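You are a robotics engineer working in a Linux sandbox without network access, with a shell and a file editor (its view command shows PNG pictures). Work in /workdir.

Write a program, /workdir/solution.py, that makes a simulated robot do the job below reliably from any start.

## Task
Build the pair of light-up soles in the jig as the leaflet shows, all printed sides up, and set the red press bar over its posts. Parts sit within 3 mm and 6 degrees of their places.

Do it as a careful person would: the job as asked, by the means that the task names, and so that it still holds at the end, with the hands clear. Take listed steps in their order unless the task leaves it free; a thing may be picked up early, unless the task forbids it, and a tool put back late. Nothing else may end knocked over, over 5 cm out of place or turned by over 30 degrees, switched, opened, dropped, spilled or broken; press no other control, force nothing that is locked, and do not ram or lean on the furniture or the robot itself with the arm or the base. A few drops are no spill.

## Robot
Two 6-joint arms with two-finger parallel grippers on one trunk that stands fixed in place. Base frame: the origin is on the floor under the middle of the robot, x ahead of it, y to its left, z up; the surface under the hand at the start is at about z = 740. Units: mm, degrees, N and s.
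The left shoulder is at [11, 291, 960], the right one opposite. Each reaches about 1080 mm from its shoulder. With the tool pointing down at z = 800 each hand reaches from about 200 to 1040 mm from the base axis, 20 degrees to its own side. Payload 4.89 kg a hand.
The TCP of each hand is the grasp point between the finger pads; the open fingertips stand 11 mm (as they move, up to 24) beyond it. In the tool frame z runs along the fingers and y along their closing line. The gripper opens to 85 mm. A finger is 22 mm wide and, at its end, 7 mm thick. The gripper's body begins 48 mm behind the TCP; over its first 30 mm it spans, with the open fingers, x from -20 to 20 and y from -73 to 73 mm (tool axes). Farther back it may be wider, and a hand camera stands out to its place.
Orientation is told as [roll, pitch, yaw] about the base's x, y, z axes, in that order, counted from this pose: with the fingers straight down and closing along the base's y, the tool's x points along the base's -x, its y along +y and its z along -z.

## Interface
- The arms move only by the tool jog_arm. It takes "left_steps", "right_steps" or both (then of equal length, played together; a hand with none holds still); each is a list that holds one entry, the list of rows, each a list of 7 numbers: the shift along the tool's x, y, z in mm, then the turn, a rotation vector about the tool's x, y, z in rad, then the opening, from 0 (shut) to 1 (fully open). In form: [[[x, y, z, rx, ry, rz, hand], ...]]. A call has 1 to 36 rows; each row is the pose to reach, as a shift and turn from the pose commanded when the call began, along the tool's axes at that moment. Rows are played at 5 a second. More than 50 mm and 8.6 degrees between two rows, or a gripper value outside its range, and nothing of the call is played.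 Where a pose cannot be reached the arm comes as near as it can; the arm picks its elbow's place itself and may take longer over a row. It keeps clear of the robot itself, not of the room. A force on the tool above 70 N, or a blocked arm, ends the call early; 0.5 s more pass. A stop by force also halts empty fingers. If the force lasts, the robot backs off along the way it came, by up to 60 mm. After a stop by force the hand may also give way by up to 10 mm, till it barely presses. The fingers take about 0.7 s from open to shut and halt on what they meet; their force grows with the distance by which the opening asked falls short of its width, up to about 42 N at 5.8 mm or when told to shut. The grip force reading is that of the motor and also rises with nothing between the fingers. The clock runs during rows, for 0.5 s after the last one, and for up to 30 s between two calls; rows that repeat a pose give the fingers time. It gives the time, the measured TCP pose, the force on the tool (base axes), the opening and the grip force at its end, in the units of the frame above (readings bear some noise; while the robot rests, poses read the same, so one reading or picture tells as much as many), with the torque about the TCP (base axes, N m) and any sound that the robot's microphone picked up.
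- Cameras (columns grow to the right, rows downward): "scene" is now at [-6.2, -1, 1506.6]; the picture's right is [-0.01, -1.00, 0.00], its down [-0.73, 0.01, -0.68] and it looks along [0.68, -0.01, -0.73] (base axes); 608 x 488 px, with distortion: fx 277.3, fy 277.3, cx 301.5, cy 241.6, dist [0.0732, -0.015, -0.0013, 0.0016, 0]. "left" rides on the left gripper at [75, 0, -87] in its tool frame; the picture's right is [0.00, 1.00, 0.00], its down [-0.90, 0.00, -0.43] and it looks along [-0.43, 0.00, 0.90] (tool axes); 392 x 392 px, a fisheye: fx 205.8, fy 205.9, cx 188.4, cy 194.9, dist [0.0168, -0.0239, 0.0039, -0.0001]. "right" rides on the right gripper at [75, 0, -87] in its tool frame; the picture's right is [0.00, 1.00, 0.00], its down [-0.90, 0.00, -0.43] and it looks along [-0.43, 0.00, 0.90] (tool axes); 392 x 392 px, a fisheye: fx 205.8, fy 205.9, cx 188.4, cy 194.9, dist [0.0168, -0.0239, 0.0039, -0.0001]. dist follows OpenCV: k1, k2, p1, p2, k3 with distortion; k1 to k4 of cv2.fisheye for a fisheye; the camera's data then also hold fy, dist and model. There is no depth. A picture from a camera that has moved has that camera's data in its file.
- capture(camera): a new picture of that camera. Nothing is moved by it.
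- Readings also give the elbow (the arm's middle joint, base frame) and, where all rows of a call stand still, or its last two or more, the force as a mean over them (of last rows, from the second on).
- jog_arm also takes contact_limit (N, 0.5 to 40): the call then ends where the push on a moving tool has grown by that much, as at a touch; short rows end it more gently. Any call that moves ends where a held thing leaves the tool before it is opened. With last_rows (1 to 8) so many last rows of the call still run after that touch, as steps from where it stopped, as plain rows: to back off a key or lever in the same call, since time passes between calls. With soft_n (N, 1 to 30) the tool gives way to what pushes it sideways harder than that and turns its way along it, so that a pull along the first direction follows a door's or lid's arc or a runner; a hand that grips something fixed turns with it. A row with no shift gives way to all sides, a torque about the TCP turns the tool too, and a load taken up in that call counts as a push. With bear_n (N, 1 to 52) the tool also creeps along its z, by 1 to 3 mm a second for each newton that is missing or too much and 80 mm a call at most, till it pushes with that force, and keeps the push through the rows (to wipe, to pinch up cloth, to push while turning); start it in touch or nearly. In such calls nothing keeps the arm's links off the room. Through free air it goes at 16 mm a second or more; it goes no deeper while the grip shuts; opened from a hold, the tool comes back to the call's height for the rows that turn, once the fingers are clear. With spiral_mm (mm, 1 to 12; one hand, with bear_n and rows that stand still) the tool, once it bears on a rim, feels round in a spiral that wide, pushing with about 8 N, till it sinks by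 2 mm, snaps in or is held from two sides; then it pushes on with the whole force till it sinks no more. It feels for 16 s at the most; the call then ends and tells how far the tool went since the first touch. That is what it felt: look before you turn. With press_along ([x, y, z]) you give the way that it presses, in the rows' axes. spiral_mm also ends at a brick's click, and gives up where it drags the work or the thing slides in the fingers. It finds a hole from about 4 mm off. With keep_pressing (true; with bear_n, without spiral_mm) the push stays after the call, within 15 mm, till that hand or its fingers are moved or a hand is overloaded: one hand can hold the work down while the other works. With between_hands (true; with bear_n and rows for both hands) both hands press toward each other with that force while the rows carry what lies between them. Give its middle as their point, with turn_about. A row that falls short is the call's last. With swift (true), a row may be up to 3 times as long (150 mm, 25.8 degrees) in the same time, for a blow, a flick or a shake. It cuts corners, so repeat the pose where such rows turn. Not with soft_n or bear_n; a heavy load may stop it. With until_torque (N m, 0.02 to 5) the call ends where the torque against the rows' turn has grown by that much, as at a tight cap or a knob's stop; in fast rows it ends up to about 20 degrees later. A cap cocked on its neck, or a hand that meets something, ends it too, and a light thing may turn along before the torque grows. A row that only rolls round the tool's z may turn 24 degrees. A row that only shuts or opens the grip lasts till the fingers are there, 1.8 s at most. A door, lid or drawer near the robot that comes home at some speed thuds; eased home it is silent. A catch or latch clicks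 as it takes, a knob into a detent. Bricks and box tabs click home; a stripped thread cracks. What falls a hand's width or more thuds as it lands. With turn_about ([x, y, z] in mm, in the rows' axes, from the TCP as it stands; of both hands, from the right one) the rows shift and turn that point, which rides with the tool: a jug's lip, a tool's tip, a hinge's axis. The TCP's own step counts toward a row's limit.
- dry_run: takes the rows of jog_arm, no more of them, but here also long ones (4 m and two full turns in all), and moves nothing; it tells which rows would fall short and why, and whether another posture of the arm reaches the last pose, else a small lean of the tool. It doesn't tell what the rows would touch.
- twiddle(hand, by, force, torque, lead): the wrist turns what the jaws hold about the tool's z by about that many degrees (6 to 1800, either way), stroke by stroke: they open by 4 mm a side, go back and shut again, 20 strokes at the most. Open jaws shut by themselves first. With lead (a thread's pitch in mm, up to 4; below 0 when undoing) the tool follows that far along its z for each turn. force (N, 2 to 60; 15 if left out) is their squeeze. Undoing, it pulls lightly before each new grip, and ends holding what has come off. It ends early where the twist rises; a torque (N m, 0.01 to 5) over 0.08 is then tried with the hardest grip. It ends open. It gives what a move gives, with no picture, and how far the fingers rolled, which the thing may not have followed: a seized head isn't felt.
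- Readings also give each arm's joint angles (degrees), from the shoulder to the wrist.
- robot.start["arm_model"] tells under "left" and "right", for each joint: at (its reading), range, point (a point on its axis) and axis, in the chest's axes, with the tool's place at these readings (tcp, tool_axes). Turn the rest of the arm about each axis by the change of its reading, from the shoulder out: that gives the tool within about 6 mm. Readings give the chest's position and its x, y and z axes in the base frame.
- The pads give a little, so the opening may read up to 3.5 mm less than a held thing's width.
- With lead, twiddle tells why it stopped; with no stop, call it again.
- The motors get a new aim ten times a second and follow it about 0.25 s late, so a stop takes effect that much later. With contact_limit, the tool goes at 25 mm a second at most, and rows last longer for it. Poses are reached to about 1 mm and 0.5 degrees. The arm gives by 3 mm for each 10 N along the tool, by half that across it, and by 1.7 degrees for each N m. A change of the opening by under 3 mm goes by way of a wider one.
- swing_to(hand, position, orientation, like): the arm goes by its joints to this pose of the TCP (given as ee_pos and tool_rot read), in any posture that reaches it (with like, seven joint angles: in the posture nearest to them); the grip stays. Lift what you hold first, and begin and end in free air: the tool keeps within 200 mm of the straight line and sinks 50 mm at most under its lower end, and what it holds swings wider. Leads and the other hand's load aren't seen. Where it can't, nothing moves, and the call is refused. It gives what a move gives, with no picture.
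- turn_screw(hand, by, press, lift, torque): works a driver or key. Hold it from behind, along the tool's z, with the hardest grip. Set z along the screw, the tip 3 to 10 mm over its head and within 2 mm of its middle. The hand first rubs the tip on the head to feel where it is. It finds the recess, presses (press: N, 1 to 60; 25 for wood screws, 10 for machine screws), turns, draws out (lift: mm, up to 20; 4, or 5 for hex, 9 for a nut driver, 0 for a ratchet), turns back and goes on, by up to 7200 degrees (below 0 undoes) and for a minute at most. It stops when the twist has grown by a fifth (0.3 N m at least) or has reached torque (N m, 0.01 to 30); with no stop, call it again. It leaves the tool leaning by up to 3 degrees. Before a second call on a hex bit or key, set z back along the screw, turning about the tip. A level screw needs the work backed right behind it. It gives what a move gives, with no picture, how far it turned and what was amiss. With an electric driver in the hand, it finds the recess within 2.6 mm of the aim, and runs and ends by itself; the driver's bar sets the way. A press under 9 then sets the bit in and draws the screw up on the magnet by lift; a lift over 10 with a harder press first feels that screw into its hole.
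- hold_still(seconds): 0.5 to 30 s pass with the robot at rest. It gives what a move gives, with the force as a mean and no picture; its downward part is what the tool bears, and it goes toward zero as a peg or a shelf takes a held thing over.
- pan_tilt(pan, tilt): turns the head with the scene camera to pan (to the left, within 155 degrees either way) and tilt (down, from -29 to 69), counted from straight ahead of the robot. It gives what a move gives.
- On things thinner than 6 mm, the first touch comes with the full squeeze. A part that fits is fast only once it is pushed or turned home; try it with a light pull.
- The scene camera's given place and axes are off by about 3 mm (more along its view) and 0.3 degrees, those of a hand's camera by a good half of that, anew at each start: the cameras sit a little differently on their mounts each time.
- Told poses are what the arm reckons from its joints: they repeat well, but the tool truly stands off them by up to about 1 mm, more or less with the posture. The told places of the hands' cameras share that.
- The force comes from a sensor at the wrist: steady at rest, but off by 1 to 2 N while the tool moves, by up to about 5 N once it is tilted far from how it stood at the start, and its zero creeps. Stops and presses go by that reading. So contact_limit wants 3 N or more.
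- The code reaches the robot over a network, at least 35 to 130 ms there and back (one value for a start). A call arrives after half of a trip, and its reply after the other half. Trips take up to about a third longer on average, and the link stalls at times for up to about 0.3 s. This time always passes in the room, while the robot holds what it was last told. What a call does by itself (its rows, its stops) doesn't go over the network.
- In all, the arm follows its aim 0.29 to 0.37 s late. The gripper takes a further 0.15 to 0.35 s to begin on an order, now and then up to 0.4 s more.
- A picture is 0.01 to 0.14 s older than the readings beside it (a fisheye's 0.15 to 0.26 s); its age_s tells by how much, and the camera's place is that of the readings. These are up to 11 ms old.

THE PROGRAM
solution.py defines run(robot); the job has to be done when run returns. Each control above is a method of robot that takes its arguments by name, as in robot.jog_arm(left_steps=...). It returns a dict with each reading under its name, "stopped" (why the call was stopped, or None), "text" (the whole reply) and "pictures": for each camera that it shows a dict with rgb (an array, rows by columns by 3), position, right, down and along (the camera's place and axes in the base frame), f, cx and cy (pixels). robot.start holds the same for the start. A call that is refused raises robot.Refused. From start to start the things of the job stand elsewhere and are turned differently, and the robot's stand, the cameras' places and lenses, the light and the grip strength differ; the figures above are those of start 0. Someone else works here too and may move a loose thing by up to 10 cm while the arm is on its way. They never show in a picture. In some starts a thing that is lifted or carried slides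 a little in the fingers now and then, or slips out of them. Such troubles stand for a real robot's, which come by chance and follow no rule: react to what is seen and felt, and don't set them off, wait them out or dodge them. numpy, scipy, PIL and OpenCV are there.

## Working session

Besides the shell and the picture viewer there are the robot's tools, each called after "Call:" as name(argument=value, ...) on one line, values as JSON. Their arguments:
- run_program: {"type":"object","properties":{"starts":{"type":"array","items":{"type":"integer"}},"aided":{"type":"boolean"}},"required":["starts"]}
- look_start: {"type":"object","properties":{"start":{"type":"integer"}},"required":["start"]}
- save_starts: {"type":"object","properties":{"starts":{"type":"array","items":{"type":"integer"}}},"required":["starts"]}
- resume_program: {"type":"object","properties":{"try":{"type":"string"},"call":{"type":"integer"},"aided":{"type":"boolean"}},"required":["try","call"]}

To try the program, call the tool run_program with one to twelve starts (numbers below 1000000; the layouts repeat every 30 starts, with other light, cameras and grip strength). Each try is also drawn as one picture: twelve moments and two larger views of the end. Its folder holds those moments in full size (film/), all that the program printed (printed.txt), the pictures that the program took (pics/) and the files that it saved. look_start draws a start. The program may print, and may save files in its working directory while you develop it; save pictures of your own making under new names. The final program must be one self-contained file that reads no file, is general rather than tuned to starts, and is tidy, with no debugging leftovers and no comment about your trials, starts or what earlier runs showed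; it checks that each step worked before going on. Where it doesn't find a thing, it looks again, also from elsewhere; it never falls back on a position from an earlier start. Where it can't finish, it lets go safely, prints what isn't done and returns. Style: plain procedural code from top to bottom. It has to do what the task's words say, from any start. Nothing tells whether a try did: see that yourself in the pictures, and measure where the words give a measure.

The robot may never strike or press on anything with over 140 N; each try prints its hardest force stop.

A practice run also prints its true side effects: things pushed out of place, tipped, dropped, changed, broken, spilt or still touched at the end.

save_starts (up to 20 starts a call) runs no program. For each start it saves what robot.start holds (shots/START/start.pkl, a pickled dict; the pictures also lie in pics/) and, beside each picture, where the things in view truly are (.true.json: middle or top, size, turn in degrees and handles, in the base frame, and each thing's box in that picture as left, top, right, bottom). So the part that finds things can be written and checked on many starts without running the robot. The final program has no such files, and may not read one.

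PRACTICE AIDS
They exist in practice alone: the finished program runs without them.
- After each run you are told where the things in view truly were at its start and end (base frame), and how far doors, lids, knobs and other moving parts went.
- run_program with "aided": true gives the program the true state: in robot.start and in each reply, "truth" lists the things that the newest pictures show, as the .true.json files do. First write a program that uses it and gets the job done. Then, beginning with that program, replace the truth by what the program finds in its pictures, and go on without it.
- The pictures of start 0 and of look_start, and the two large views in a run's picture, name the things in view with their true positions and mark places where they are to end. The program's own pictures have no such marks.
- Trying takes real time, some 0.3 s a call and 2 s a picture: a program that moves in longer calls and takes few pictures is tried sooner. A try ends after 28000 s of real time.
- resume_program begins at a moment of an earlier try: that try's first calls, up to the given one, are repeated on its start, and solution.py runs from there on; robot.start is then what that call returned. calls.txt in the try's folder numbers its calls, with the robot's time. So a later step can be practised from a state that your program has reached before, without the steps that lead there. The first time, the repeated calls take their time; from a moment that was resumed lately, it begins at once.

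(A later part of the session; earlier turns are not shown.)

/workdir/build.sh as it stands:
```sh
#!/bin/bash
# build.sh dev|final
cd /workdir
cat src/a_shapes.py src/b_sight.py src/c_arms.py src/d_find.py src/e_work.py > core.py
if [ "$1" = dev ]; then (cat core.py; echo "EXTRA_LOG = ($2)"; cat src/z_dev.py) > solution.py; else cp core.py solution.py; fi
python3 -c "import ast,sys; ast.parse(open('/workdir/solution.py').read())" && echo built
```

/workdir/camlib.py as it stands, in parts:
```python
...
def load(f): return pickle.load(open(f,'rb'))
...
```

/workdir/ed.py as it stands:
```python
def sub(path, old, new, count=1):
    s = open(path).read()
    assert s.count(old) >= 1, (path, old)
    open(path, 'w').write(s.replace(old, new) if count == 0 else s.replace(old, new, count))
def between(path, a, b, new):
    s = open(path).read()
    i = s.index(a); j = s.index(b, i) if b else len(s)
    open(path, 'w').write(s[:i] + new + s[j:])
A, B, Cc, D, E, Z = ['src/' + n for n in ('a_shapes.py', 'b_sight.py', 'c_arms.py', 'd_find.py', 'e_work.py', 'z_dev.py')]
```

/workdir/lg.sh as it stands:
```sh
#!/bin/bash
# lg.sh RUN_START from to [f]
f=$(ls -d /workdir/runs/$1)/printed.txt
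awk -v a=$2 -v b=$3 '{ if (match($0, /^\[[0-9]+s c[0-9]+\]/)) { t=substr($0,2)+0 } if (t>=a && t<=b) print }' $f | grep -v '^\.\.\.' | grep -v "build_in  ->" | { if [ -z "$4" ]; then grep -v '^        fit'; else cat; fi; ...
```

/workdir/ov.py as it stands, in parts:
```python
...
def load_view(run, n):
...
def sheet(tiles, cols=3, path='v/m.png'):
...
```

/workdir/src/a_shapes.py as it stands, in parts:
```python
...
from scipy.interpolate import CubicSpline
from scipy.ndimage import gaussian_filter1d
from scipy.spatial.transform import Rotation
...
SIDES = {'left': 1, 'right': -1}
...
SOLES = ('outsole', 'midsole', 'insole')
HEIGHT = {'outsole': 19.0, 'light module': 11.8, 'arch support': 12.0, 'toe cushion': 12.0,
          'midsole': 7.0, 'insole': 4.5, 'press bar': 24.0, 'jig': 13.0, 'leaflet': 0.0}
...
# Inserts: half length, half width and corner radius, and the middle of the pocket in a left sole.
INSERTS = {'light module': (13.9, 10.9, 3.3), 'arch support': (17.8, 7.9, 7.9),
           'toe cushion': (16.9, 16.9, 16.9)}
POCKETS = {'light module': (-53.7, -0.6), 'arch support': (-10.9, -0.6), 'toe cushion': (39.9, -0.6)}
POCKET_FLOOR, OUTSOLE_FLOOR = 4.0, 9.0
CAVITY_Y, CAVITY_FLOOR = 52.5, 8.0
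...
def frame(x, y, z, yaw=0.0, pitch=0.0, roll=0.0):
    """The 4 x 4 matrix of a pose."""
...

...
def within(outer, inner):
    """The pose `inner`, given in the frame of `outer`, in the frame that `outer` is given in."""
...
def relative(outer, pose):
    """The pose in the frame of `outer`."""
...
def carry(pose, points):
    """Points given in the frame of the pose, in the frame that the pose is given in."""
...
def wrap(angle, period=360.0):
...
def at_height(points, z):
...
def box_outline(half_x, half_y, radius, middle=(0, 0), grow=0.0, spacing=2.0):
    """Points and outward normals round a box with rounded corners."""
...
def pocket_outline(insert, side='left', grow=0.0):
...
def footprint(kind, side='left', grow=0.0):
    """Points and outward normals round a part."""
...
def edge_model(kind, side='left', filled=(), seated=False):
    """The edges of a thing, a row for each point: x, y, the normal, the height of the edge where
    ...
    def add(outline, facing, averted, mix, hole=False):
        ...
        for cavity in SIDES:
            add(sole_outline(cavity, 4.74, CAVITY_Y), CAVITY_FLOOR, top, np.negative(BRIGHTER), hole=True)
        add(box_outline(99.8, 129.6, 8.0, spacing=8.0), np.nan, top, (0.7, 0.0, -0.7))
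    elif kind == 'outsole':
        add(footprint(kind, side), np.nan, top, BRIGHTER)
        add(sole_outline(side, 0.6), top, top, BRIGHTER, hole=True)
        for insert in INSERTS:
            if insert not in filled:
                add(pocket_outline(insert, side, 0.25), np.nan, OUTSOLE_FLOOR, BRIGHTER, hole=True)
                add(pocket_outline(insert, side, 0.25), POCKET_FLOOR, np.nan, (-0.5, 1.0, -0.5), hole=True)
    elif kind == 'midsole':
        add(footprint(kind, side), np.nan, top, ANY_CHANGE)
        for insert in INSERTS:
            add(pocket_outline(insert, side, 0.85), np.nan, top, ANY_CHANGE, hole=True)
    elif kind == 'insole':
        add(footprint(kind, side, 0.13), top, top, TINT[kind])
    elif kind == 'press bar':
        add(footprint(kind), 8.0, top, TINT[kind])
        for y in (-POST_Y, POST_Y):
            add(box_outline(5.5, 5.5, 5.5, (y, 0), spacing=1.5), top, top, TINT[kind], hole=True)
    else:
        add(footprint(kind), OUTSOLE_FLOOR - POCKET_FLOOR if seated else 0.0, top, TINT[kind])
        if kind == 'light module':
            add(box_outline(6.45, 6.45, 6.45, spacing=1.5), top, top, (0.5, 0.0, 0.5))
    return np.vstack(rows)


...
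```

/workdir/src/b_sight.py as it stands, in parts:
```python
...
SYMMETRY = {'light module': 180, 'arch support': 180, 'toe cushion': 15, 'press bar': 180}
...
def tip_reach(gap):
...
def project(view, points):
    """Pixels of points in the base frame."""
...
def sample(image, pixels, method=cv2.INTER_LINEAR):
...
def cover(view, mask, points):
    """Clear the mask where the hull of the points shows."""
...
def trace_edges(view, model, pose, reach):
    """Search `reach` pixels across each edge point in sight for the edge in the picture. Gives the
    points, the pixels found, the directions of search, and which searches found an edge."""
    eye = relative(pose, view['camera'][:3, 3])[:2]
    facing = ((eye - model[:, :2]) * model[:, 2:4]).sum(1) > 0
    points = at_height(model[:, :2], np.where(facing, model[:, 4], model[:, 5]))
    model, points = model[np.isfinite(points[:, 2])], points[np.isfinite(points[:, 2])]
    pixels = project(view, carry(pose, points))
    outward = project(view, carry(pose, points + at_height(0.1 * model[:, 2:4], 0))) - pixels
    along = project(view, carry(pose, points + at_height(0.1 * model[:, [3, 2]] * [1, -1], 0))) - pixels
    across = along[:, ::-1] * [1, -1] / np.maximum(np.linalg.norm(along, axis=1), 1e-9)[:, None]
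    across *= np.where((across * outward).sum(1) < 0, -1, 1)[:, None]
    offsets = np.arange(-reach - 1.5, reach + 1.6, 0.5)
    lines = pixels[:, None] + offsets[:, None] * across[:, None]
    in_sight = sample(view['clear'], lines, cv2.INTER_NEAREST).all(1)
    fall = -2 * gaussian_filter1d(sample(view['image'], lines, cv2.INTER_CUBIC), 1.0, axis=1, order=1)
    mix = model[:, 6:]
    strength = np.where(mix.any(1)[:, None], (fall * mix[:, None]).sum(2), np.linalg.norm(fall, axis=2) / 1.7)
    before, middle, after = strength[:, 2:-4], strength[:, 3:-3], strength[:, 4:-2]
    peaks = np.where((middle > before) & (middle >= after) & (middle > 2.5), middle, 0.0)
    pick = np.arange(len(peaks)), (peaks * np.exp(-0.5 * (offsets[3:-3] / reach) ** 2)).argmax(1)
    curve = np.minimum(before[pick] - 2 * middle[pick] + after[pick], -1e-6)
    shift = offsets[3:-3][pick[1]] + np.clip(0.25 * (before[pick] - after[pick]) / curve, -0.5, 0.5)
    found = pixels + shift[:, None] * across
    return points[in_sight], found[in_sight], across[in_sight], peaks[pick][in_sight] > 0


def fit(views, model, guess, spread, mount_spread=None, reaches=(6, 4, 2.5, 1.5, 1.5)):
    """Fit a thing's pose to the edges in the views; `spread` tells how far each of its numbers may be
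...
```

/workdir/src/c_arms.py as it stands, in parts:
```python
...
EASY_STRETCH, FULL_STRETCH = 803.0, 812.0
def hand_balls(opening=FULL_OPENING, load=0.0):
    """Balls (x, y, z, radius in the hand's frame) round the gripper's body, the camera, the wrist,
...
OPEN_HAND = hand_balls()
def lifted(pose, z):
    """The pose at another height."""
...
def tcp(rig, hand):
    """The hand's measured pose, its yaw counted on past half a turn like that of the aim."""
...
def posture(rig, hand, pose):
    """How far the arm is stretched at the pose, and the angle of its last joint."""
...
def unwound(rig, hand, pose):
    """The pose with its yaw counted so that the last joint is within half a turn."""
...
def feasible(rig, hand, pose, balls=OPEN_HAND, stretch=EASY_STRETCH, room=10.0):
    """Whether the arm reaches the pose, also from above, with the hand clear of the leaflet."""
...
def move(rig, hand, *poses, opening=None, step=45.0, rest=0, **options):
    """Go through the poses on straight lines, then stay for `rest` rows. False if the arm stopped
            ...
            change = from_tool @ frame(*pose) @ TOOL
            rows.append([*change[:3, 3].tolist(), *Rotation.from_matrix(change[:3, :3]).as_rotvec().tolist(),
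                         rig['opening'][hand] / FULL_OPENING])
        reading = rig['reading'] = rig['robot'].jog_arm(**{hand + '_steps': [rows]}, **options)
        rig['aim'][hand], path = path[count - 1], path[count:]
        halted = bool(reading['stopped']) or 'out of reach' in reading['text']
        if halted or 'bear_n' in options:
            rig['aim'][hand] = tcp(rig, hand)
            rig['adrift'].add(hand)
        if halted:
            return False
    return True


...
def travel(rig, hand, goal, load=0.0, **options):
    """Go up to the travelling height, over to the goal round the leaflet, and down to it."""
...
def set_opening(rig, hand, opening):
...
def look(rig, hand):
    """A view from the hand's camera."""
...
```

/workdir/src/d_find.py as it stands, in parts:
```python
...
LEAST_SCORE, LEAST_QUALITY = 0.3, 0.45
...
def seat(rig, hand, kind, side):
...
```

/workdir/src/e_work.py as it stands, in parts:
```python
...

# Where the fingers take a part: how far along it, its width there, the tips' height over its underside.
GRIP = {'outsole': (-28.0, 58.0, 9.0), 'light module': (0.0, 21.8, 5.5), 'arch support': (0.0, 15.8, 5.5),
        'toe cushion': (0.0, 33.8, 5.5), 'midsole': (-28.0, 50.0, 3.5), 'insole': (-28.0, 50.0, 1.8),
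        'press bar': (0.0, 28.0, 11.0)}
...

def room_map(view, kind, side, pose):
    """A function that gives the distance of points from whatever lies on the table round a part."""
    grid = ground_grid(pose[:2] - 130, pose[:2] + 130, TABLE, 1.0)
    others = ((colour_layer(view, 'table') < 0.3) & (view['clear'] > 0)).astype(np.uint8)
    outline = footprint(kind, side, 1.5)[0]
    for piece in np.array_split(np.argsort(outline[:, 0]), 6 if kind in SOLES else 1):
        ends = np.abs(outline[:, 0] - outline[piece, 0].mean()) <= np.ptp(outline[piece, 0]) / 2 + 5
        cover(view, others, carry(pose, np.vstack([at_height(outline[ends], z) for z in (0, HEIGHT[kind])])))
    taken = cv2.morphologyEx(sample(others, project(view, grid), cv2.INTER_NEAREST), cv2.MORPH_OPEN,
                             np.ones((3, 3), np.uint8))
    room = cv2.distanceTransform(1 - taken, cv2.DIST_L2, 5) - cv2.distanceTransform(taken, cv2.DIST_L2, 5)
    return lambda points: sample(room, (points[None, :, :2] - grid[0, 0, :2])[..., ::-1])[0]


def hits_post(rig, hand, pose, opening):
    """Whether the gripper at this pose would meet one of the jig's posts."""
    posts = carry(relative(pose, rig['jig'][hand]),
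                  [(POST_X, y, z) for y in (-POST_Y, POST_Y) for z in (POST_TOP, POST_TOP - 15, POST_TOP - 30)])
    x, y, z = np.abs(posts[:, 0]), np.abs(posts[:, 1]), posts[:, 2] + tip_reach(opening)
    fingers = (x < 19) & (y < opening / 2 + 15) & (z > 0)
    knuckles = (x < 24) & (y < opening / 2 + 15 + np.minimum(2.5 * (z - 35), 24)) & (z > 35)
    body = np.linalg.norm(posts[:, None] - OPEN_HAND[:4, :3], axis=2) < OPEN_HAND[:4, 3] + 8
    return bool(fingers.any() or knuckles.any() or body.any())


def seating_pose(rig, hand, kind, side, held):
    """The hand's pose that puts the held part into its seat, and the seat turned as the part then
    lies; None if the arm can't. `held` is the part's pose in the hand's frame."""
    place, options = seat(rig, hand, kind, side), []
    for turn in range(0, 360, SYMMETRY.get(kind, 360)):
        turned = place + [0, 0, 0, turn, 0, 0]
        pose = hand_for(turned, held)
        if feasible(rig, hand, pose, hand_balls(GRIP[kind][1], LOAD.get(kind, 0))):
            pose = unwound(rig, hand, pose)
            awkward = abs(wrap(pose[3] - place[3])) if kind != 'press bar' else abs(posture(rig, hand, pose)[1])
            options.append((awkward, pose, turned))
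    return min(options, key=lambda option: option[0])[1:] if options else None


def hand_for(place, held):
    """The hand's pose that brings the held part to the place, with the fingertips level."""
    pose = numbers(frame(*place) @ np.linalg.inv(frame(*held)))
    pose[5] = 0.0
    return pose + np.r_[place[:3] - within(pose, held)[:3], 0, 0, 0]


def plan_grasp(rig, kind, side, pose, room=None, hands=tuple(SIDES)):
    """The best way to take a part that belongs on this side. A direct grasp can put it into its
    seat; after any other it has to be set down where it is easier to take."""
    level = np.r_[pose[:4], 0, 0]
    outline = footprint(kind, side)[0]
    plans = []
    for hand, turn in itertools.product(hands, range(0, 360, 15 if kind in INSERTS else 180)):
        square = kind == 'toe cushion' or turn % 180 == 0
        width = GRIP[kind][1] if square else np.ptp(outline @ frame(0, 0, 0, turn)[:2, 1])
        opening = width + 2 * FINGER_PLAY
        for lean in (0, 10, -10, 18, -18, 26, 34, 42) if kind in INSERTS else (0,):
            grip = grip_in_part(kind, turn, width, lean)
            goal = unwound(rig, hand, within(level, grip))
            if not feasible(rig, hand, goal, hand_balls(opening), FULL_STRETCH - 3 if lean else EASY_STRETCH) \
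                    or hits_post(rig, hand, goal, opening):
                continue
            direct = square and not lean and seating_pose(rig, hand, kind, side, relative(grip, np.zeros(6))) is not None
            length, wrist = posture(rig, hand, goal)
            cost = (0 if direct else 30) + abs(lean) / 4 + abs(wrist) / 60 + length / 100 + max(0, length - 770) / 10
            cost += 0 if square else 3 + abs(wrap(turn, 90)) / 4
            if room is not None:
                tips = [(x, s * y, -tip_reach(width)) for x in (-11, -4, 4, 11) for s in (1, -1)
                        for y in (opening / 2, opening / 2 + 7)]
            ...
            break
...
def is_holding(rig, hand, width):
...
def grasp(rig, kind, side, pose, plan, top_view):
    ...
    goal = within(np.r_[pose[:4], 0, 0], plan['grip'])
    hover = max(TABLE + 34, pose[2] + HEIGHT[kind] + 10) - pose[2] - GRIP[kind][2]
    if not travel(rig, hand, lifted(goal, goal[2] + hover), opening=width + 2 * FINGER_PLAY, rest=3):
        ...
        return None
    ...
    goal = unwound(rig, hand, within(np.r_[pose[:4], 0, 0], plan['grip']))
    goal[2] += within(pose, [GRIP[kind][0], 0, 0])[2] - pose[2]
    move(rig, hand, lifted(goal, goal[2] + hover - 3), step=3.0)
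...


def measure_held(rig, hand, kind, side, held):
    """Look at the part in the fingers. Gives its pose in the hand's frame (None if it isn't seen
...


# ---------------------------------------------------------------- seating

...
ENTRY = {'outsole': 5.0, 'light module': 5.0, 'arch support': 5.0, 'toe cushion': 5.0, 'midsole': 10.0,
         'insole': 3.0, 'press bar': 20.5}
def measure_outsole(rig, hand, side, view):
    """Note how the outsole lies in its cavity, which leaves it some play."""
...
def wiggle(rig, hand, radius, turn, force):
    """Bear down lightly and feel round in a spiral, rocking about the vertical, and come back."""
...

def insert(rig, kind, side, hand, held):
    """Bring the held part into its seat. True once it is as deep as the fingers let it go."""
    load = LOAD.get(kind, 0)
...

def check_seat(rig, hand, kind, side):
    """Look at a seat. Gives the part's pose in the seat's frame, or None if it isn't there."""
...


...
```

View /workdir/v/m.png

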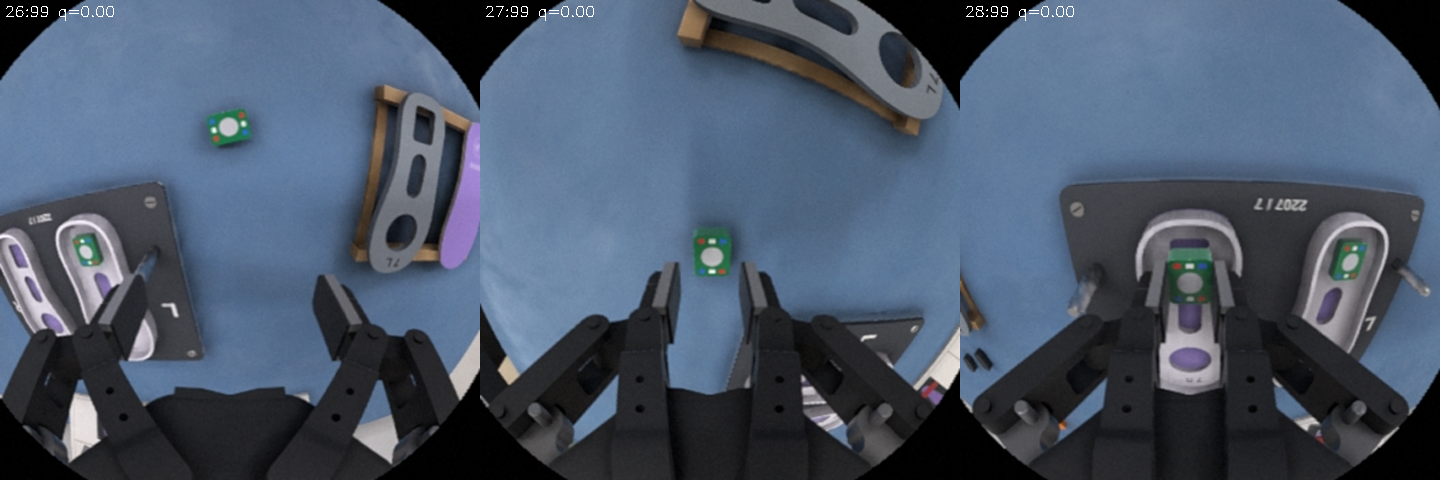

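```bash
cd /workdir; python3 - <<'EOF'
import ov, cv2, numpy as np
t=[]
for run,n in (('009_start1',29),('009_start1',30),('009_start3',32),('009_start3',33)):
    v,_=ov.load_view('runs/'+run,n)
    img=np.clip(255*(np.clip(v['image'],0,255)/255)**0.7,0,255).astype(np.uint8)
    t.append(cv2.resize(img[150:330,100:280] if n in (29,32) else img[30:270,70:310],(640,640),interpolation=cv2.INTER_CUBIC))
ov.sheet(t,2)
EOF
./lg.sh 009_start3 203 225 f | grep fit | cut -c1-100; sed -n 109,118p runs/009_start1/calls.txt
```

```text
        fit [30] (-0.58 -0.77 -29.52 -0.35 0.09 0.05) q=0.86
        fit [30] (-0.01 -0.71 -30.16 -0.02 -0.92 0.38) q=0.89
        fit [30] (615.4 46.75 748.44 0.24 0.03 0.01) q=0.78
        fit [31] (-0.06 -1 -29.64 -0.23 -0.16 0.09) q=0.86
        fit [31] (0.55 -0.98 -30.29 0.38 -1.37 0.27) q=0.89
        fit [31] (615.5 46.6 748.47 0.17 0.04 -0.01) q=0.74
        fit [32] (560.76 48.57 752.95 -1.76 0.1 0.13) q=0.30
109 183.3 s jog_arm
110 185.2 s jog_arm
111 190.2 s jog_arm
112 192.3 s jog_arm
113 193.7 s jog_arm
114 194.6 s jog_arm
115 195.6 s swing_to
116 197.8 s jog_arm
117 197.9 s capture
118 201.3 s jog_arm
```

View /workdir/v/m.png

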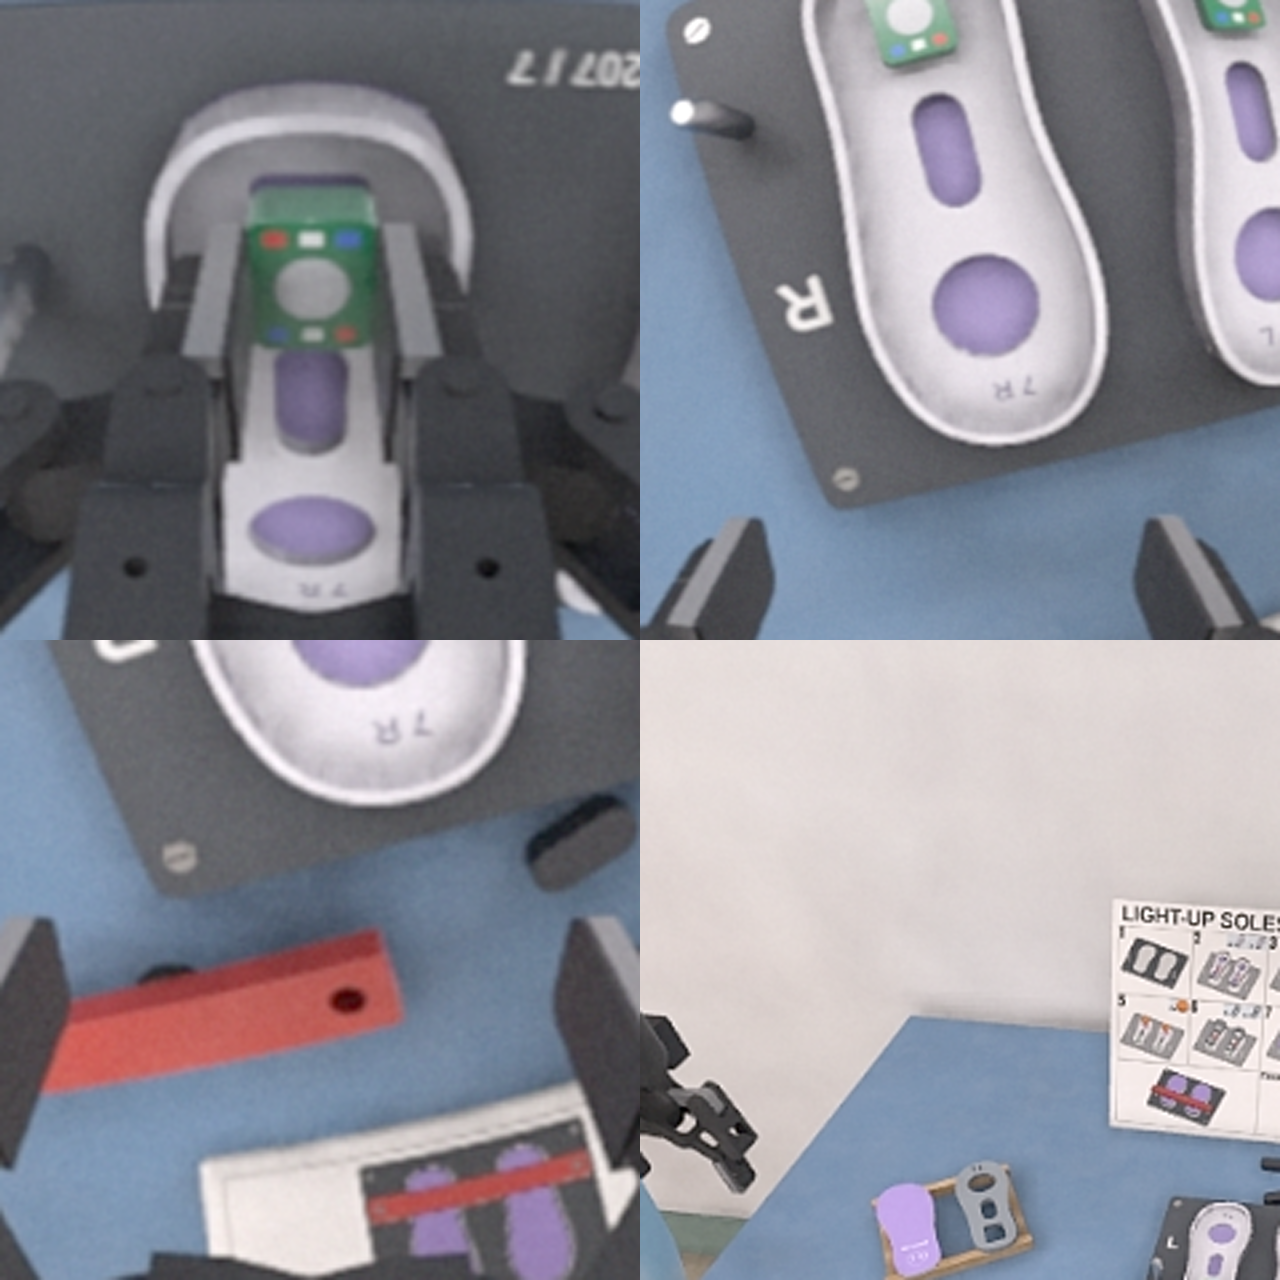

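```bash
cd /workdir; cat > t_dims.py <<'EOF'
import pickle, glob, sys, numpy as np, core as C, ov
from scipy.optimize import least_squares
np.set_printoptions(precision=2, suppress=True, linewidth=200)
kind = sys.argv[1]
ref = C.edge_model(kind)
inst = []
for run in sorted(sum((glob.glob(f'runs/{p}*') for p in sys.argv[2:]), [])):
    fits = pickle.load(open(run + '/fits.pkl', 'rb'))
    for f in fits:
        if len(f[0]) == 2 and abs(f[1][:, 0].max() - ref[:, 0].max()) < 0.4 and abs(f[1][:, 1].max() - ref[:, 1].max()) < 0.4 and f[5][1] > 0.6 and f[5][0][2] < 744:
            vs = [ov.load_view(run, n)[0] for n, _ in f[0]]
            inst.append((run, vs, np.r_[f[5][0][:4], 0, 0]))
print(len(inst))
hx, hy, r = C.INSERTS[kind]
def points(d, nrm, grp, sgn):
    # d: hx hy r h disc
    rr = d[2] if kind == 'light module' else d[1]
    ax = d[0] if kind != 'toe cushion' else d[1]
    out = np.where(grp[:, None] == 2, nrm * d[4], sgn * [ax - rr, d[1] - rr] + rr * nrm)
    return np.c_[out, np.where(grp == 0, 0, d[3])]
d = np.array([hx, hy, r, C.HEIGHT[kind], 6.45])
obs = []
for i, (run, vs, p) in enumerate(inst):
    for v in vs:
        for m, disc in ((ref[ref[:, 4] == 0], False), (ref[ref[:, 4] > 0], True)):
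            if not len(m): continue
            pts, found, across, hit = C.trace_edges(v, m, p, 2)
            idx = [np.argmin(np.linalg.norm(m[:, :2] - q[:2], axis=1)) for q in pts]
            nrm = m[idx, 2:4]
            grp = np.full(len(pts), 2) if disc else (pts[:, 2] > 0).astype(int)
            core = (pts[:, :2] - r * nrm) / np.maximum([hx - r, hy - r], 1e-6)
            obs.append((i, v, nrm[hit], grp[hit], core[hit], found[hit], across[hit]))
def res(x):
    out = []
    for i, v, nrm, grp, core, found, across in obs:
        p = np.r_[x[5 + 4 * i: 9 + 4 * i], 0, 0]
        out.append(((C.project(v, C.carry(p, points(x[:5], nrm, grp, core))) - found) * across).sum(1))
    return np.r_[np.concatenate(out), 0.1 * (x - x0)]
x0 = np.r_[d, np.concatenate([p[:4] for _, _, p in inst])]
s = least_squares(res, x0, loss='cauchy', f_scale=0.3)
print(d, '->', s.x[:5], 'rms', np.median(np.abs(s.fun)) * 1.48, np.median(np.abs(res(x0))) * 1.48)
for i, (run, vs, p) in enumerate(inst): print(run, p[:4], s.x[5 + 4 * i: 9 + 4 * i] - p[:4])
EOF
python3 t_dims.py "light module" 009; python3 t_dims.py "arch support" 009 006
```

```text
6
[13.9  10.9   3.3  11.8   6.45] -> [14.33 10.95  3.75 10.7   6.6 ] rms 0.19813582093894283 0.2797143072285866
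runs/009_start0 [768.07 394.76 741.29 131.58] [ 0.07 -0.05  0.58 -0.06]
runs/009_start0 [837.66  73.36 740.59  70.85] [ 0.01  0.13  0.57 -0.09]
runs/009_start1 [691.27 441.55 741.9  131.75] [ 0.05 -0.06  0.6  -0.11]
runs/009_start1 [481.12 332.94 741.72  96.54] [ 0.01 -0.09  0.61 -0.09]
runs/009_start3 [726.96 288.29 741.19  -9.96] [ 0.14 -0.02  0.48 -0.15]
runs/009_start3 [794.08 211.4  741.9    1.6 ] [ 0.15  0.    0.53 -0.08]Traceback (most recent call last):
  File "/workdir/t_dims.py", line 11, in <module>
    vs = [ov.load_view(run, n)[0] for n, _ in f[0]]
          ~~~~~~~~~~~~^^^^^^^^
  File "/workdir/ov.py", line 6, in load_view
    return C.make_view(pic, *a, **k), pic
           ~~~~~~~~~~~^^^^^^^^^^^^^^
TypeError: make_view() takes from 1 to 4 positional arguments but 5 were given
```

```bash
cd /workdir; sed -i 's/return C.make_view(pic, \*a, \*\*k), pic/return C.make_view(pic, *a[:3]), pic/' ov.py; python3 t_dims.py "arch support" 009 006;  python3 t_dims.py "light module" 006
```

```text
9
[17.8   7.9   7.9  12.    6.45] -> [17.82  8.01  7.9  11.3   6.45] rms 0.19584361905008676 0.2613472484947822
runs/006_start0 [ 765.61 -349.99  740.87  119.63] [ 0.23 -0.19  0.13  0.09]
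runs/006_start0 [ 765.84 -350.05  740.78  119.4 ] [ 0.23 -0.21  0.1   0.11]
runs/006_start0 [ 766.11 -350.02  740.73  119.79] [-0.01 -0.12  0.43 -0.18]
runs/006_start0 [ 766.14 -350.22  740.61  119.49] [-0.11 -0.04  0.51  0.2 ]
runs/006_start0 [ 765.94 -350.32  740.32  119.63] [0.09 0.08 0.4  0.15]
runs/006_start0 [ 766.05 -349.79  740.57  120.07] [-0.14 -0.34  0.74 -0.35]
runs/006_start0 [ 765.74 -350.14  740.83  120.18] [ 0.16  0.1   0.51 -0.  ]
runs/009_start0 [ 766.05 -349.83  741.08  120.28] [ 0.03  0.06  0.49 -0.13]
runs/009_start0 [ 928.29 -231.42  740.42   33.71] [-0.06 -0.03  0.51 -0.09]
3
[13.9  10.9   3.3  11.8   6.45] -> [14.25 10.96  3.77 11.06  6.58] rms 0.21553319980745955 0.39960155791894686
runs/006_start0 [838.3   73.11 740.19  70.95] [-0.4   0.23  0.66  0.15]
runs/006_start0 [508.8   79.79 740.48   0.39] [ 0.34 -0.22 -0.16 -0.2 ]
runs/006_start0 [768.11 394.6  741.31 131.57] [ 0.08 -0.09  0.01 -0.03]
```

```bash
cd /workdir; python3 - <<'EOF'
from ed import *
sub(A, "'light module': 11.8", "'light module': 12.0")
sub(A, "INSERTS = {'light module': (13.9, 10.9, 3.3), 'arch support': (17.8, 7.9, 7.9),", "INSERTS = {'light module': (14.1, 10.95, 3.6), 'arch support': (17.85, 8.0, 8.0),")
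sub(A, "OUTSOLE_FLOOR - POCKET_FLOOR if seated else 0.0, top", "OUTSOLE_FLOOR - POCKET_FLOOR if seated else CHAMFER, top")
sub(A, "POCKET_FLOOR, OUTSOLE_FLOOR = 4.0, 9.0", "POCKET_FLOOR, OUTSOLE_FLOOR, CHAMFER = 4.0, 9.0, 1.0")
sub(A, "box_outline(6.45, 6.45, 6.45, spacing=1.5)", "box_outline(6.6, 6.6, 6.6, spacing=1.5)")
sub(A, "pocket_outline(insert, side, 0.25)", "pocket_outline(insert, side, 0.15)", 0)
sub(B, "    in_sight = sample(view['clear'], lines, cv2.INTER_NEAREST).all(1)\n",
       "    clear = minimum_filter1d(sample(view['clear'], lines, cv2.INTER_NEAREST), 7, axis=1)\n    in_sight = clear[:, np.abs(offsets) < 1.6].all(1)\n")
sub(B, "np.where((middle > before) & (middle >= after) & (middle > 2.5), middle, 0.0)", "np.where((middle > before) & (middle >= after) & (middle > 2.5), middle, 0.0) * clear[:, 3:-3]")
sub(A, "import gaussian_filter1d", "import gaussian_filter1d, minimum_filter1d")
sub(Cc, "            rig['adrift'].add(hand)\n", "            rig['adrift'] = set(SIDES)\n")
between(E, "# Where the fingers take a part", "def room_map", '''# Where the fingers may take a part, the best first: how far along it, and its width there.
GRIPS = {'outsole': [(-28.0, 58.5), (38.0, 73.0), (-55.0, 59.0)], 'midsole': [(-28.0, 50.7), (38.0, 65.0)],
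         'insole': [(-28.0, 50.7), (38.0, 65.0)], 'light module': [(0.0, 22.0)], 'arch support': [(0.0, 16.0)],
         'toe cushion': [(0.0, 34.0)], 'press bar': [(0.0, 28.0)]}
# The height of the fingertips over a held part's underside.
TIPS = {'outsole': 9.0, 'light module': 7.0, 'arch support': 6.5, 'toe cushion': 7.0, 'midsole': 3.0, 'insole': 1.6,
        'press bar': 11.0}
LOAD = {'outsole': 120.0, 'midsole': 115.0, 'insole': 115.0, 'press bar': 115.0}
FINGER_PLAY, SQUEEZE = 4.5, 7.0
# A finger's thickness and half its width, by the height over its tip.
FINGER = ([0, 8, 9, 36, 45, 60], [7.5, 7.5, 13.5, 13.5, 31, 31], [11, 11, 11, 11, 14, 20])


def grip_in_part(kind, along, turn, width, lean=0.0):
    """The hand's pose in the part's frame. A leaning hand has the lowest corner of its pads near
    the part's middle."""
    if not lean:
        return np.array([along, 0, TIPS[kind] + tip_reach(width), turn, 0, 0])
    corner = within([along, 0, 0, turn], [2.5 * np.sign(lean), 0, 2.5, 0, lean])
    return within(corner, [-11 * np.sign(lean), 0, tip_reach(width)])


''')
between(E, "    x, y, z = np.abs(posts[:, 0])", "def hand_for", '''    x, y, z = np.abs(posts[:, 0]), np.abs(posts[:, 1]), posts[:, 2] + tip_reach(opening)
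    thickness, half_width = (np.interp(z, FINGER[0], sizes) for sizes in FINGER[1:])
    fingers = (z > -3) & (x < half_width + 6) & (y < opening / 2 + thickness + 6)
    body = np.linalg.norm(posts[:, None] - OPEN_HAND[:4, :3], axis=2) < OPEN_HAND[:4, 3] + 8
    return bool(fingers.any() or body.any())


def seating_pose(rig, hand, kind, side, held, width):
    """The hand's pose that puts the held part into its seat, or None if the arm can't reach it.
    `held` is the part's pose in the hand's frame."""
    place, options = seat(rig, hand, kind, side), []
    for turn in range(0, 360, SYMMETRY.get(kind, 360)):
        pose = hand_for(place + [0, 0, 0, turn, 0, 0], held)
        if feasible(rig, hand, pose, hand_balls(width, LOAD.get(kind, 0))):
            pose = unwound(rig, hand, pose)
            awkward = abs(wrap(pose[3] - place[3])) if kind != 'press bar' else abs(posture(rig, hand, pose)[1])
            options.append((awkward, pose))
    return min(options, key=lambda option: option[0])[1] if options else None


''')
between(E, "    for hand, turn in itertools.product(hands, range", "            length, wrist = posture", '''    for hand, (rank, (along, width)), turn in itertools.product(
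            hands, enumerate(GRIPS[kind]), range(0, 360, 15 if kind in INSERTS else 180)):
        square = kind == 'toe cushion' or turn % 180 == 0
        if not square:
            width = np.ptp(outline @ frame(0, 0, 0, turn)[:2, 1])
        opening = width + 2 * FINGER_PLAY
        for lean in (0, 10, -10, 18, -18, 26, 34, 42) if kind in INSERTS else (0,):
            grip = grip_in_part(kind, along, turn, width, lean)
            goal = unwound(rig, hand, within(level, grip))
            if not feasible(rig, hand, goal, hand_balls(opening), FULL_STRETCH - 3 if lean else EASY_STRETCH) \\
                    or hits_post(rig, hand, goal, opening):
                continue
            direct = square and not lean and seating_pose(
                rig, hand, kind, side, relative(grip, np.zeros(6)), width) is not None
''')
sub(E, "            cost += 0 if square else 3 + abs(wrap(turn, 90)) / 4\n", "            cost += 6 * rank + (0 if square else 3 + abs(wrap(turn, 90)) / 4)\n")
sub(E, "pose[2] - GRIP[kind][2]", "pose[2] - TIPS[kind]")
sub(E, "within(pose, [GRIP[kind][0], 0, 0])[2] - pose[2]", "within(pose, [plan['grip'][0], 0, 0])[2] - pose[2]")
between(E, "def measure_held", "# ---------------------------------------------------------------- seating", '''def measure_held(rig, hand, kind, side, held, view):
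    """The part's pose in the hand's frame, or None if it isn't seen there. The pads set an insert
    straight; any part may have slid along them or swung between them."""
    model = edge_model(kind, side)
    in_hand = dict(view, camera=np.linalg.inv(frame(*tcp(rig, hand))) @ view['camera'])
    if kind in INSERTS:
        model[:, 6:] *= kind != 'arch support'
        yaw = held[3] if kind == 'toe cushion' else held[3] - wrap(held[3], 180)
        held, sway = np.array([held[0], 0, held[2], yaw, held[4], 0]), (0.3, 0.1)
    else:
        sway = 2.0, 3.0
    sat, quality = fit([in_hand], model, held, (0.6, sway[0], 0.25, sway[1], 0.3, 0.3), reaches=(3, 2, 1.5, 1.5))
    if quality > 0.72:
        return sat
    fits = [fit([in_hand], model, held + [x, 0, z, 0, 0, 0], (3, sway[0], 2, sway[1], 5, 1), reaches=(6, 4, 2.5, 1.5))
            for x, z in ((0, 0), (-4, 0), (4, 0), (0, -4))]
    slid, slid_quality = max(fits, key=lambda entry: entry[1])
    if max(quality, slid_quality) < LEAST_QUALITY - 0.1:
        return None
    return slid if slid_quality > quality + 0.15 else sat


''')
between(E, "def insert(", "def check_seat", '''def insert(rig, kind, side, hand, held, width):
    """Bring the held part into its seat. True once it is as deep as the fingers let it go."""
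    load = LOAD.get(kind, 0)
    for _ in range(3):
        goal = seating_pose(rig, hand, kind, side, held, width)
        if goal is None:
            return False
        hover = lifted(goal, goal[2] + ENTRY[kind] + (20 if kind in INSERTS else 10))
        if np.linalg.norm(rig['aim'][hand][:2] - goal[:2]) < 10:
            move(rig, hand, lifted(rig['aim'][hand], hover[2]), hover, step=8.0, rest=2)
        else:
            travel(rig, hand, hover, load, rest=2)
        if not is_holding(rig, hand, width):
            return False
        view = look(rig, hand)
        held = measure_held(rig, hand, kind, side, held, view)
        if held is None:
            return False
        if kind in INSERTS:
            outline = footprint(kind, grow=2.0)[0]
            cover(view, view['clear'], carry(within(tcp(rig, hand), held),
                                             np.vstack([at_height(outline, z) for z in (0, HEIGHT[kind])])))
            measure_outsole(rig, hand, side, view)
        goal = seating_pose(rig, hand, kind, side, held, width)
        if goal is None:
            return False
        tips = relative(held, [0, 0, -tip_reach(width)])[2]
        depth = ENTRY[kind] if kind == 'press bar' else min(ENTRY[kind], tips)
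        deep_enough = goal[2] + ENTRY[kind] - max(depth - 1.5, depth / 2)
        move(rig, hand, lifted(goal, goal[2] + ENTRY[kind] + 1.0), step=5.0, rest=1)
        move(rig, hand, rest=6 + int(depth / 2.5), bear_n=5.0)
        if tcp(rig, hand)[2] > deep_enough and is_holding(rig, hand, width):
            wiggle(rig, hand, 1.3, 0.6 if load else 1.5, 4.0)
        if tcp(rig, hand)[2] > deep_enough and is_holding(rig, hand, width):
            move(rig, hand, rest=3, bear_n=9.0, spiral_mm=3.0)
        print('      entered', round(goal[2] + ENTRY[kind] - tcp(rig, hand)[2], 1), 'of', round(depth, 1), 'goal', goal, 'off', (tcp(rig, hand) - goal)[[0, 1, 3]])
        if tcp(rig, hand)[2] <= deep_enough:
            return True
    return False


def let_go(rig, hand, width):
    set_opening(rig, hand, width + 4.5)
    move(rig, hand, lifted(rig['aim'][hand], rig['aim'][hand][2] + 15), step=5.0)


''')
sub(E, "insert(rig, kind, side, hand, held)\n    let_go", "insert(rig, kind, side, hand, held, plan['width'])\n    let_go")
EOF
grep -n "GRIP\[" src/*.py; ./build.sh dev
```

```text
built
```

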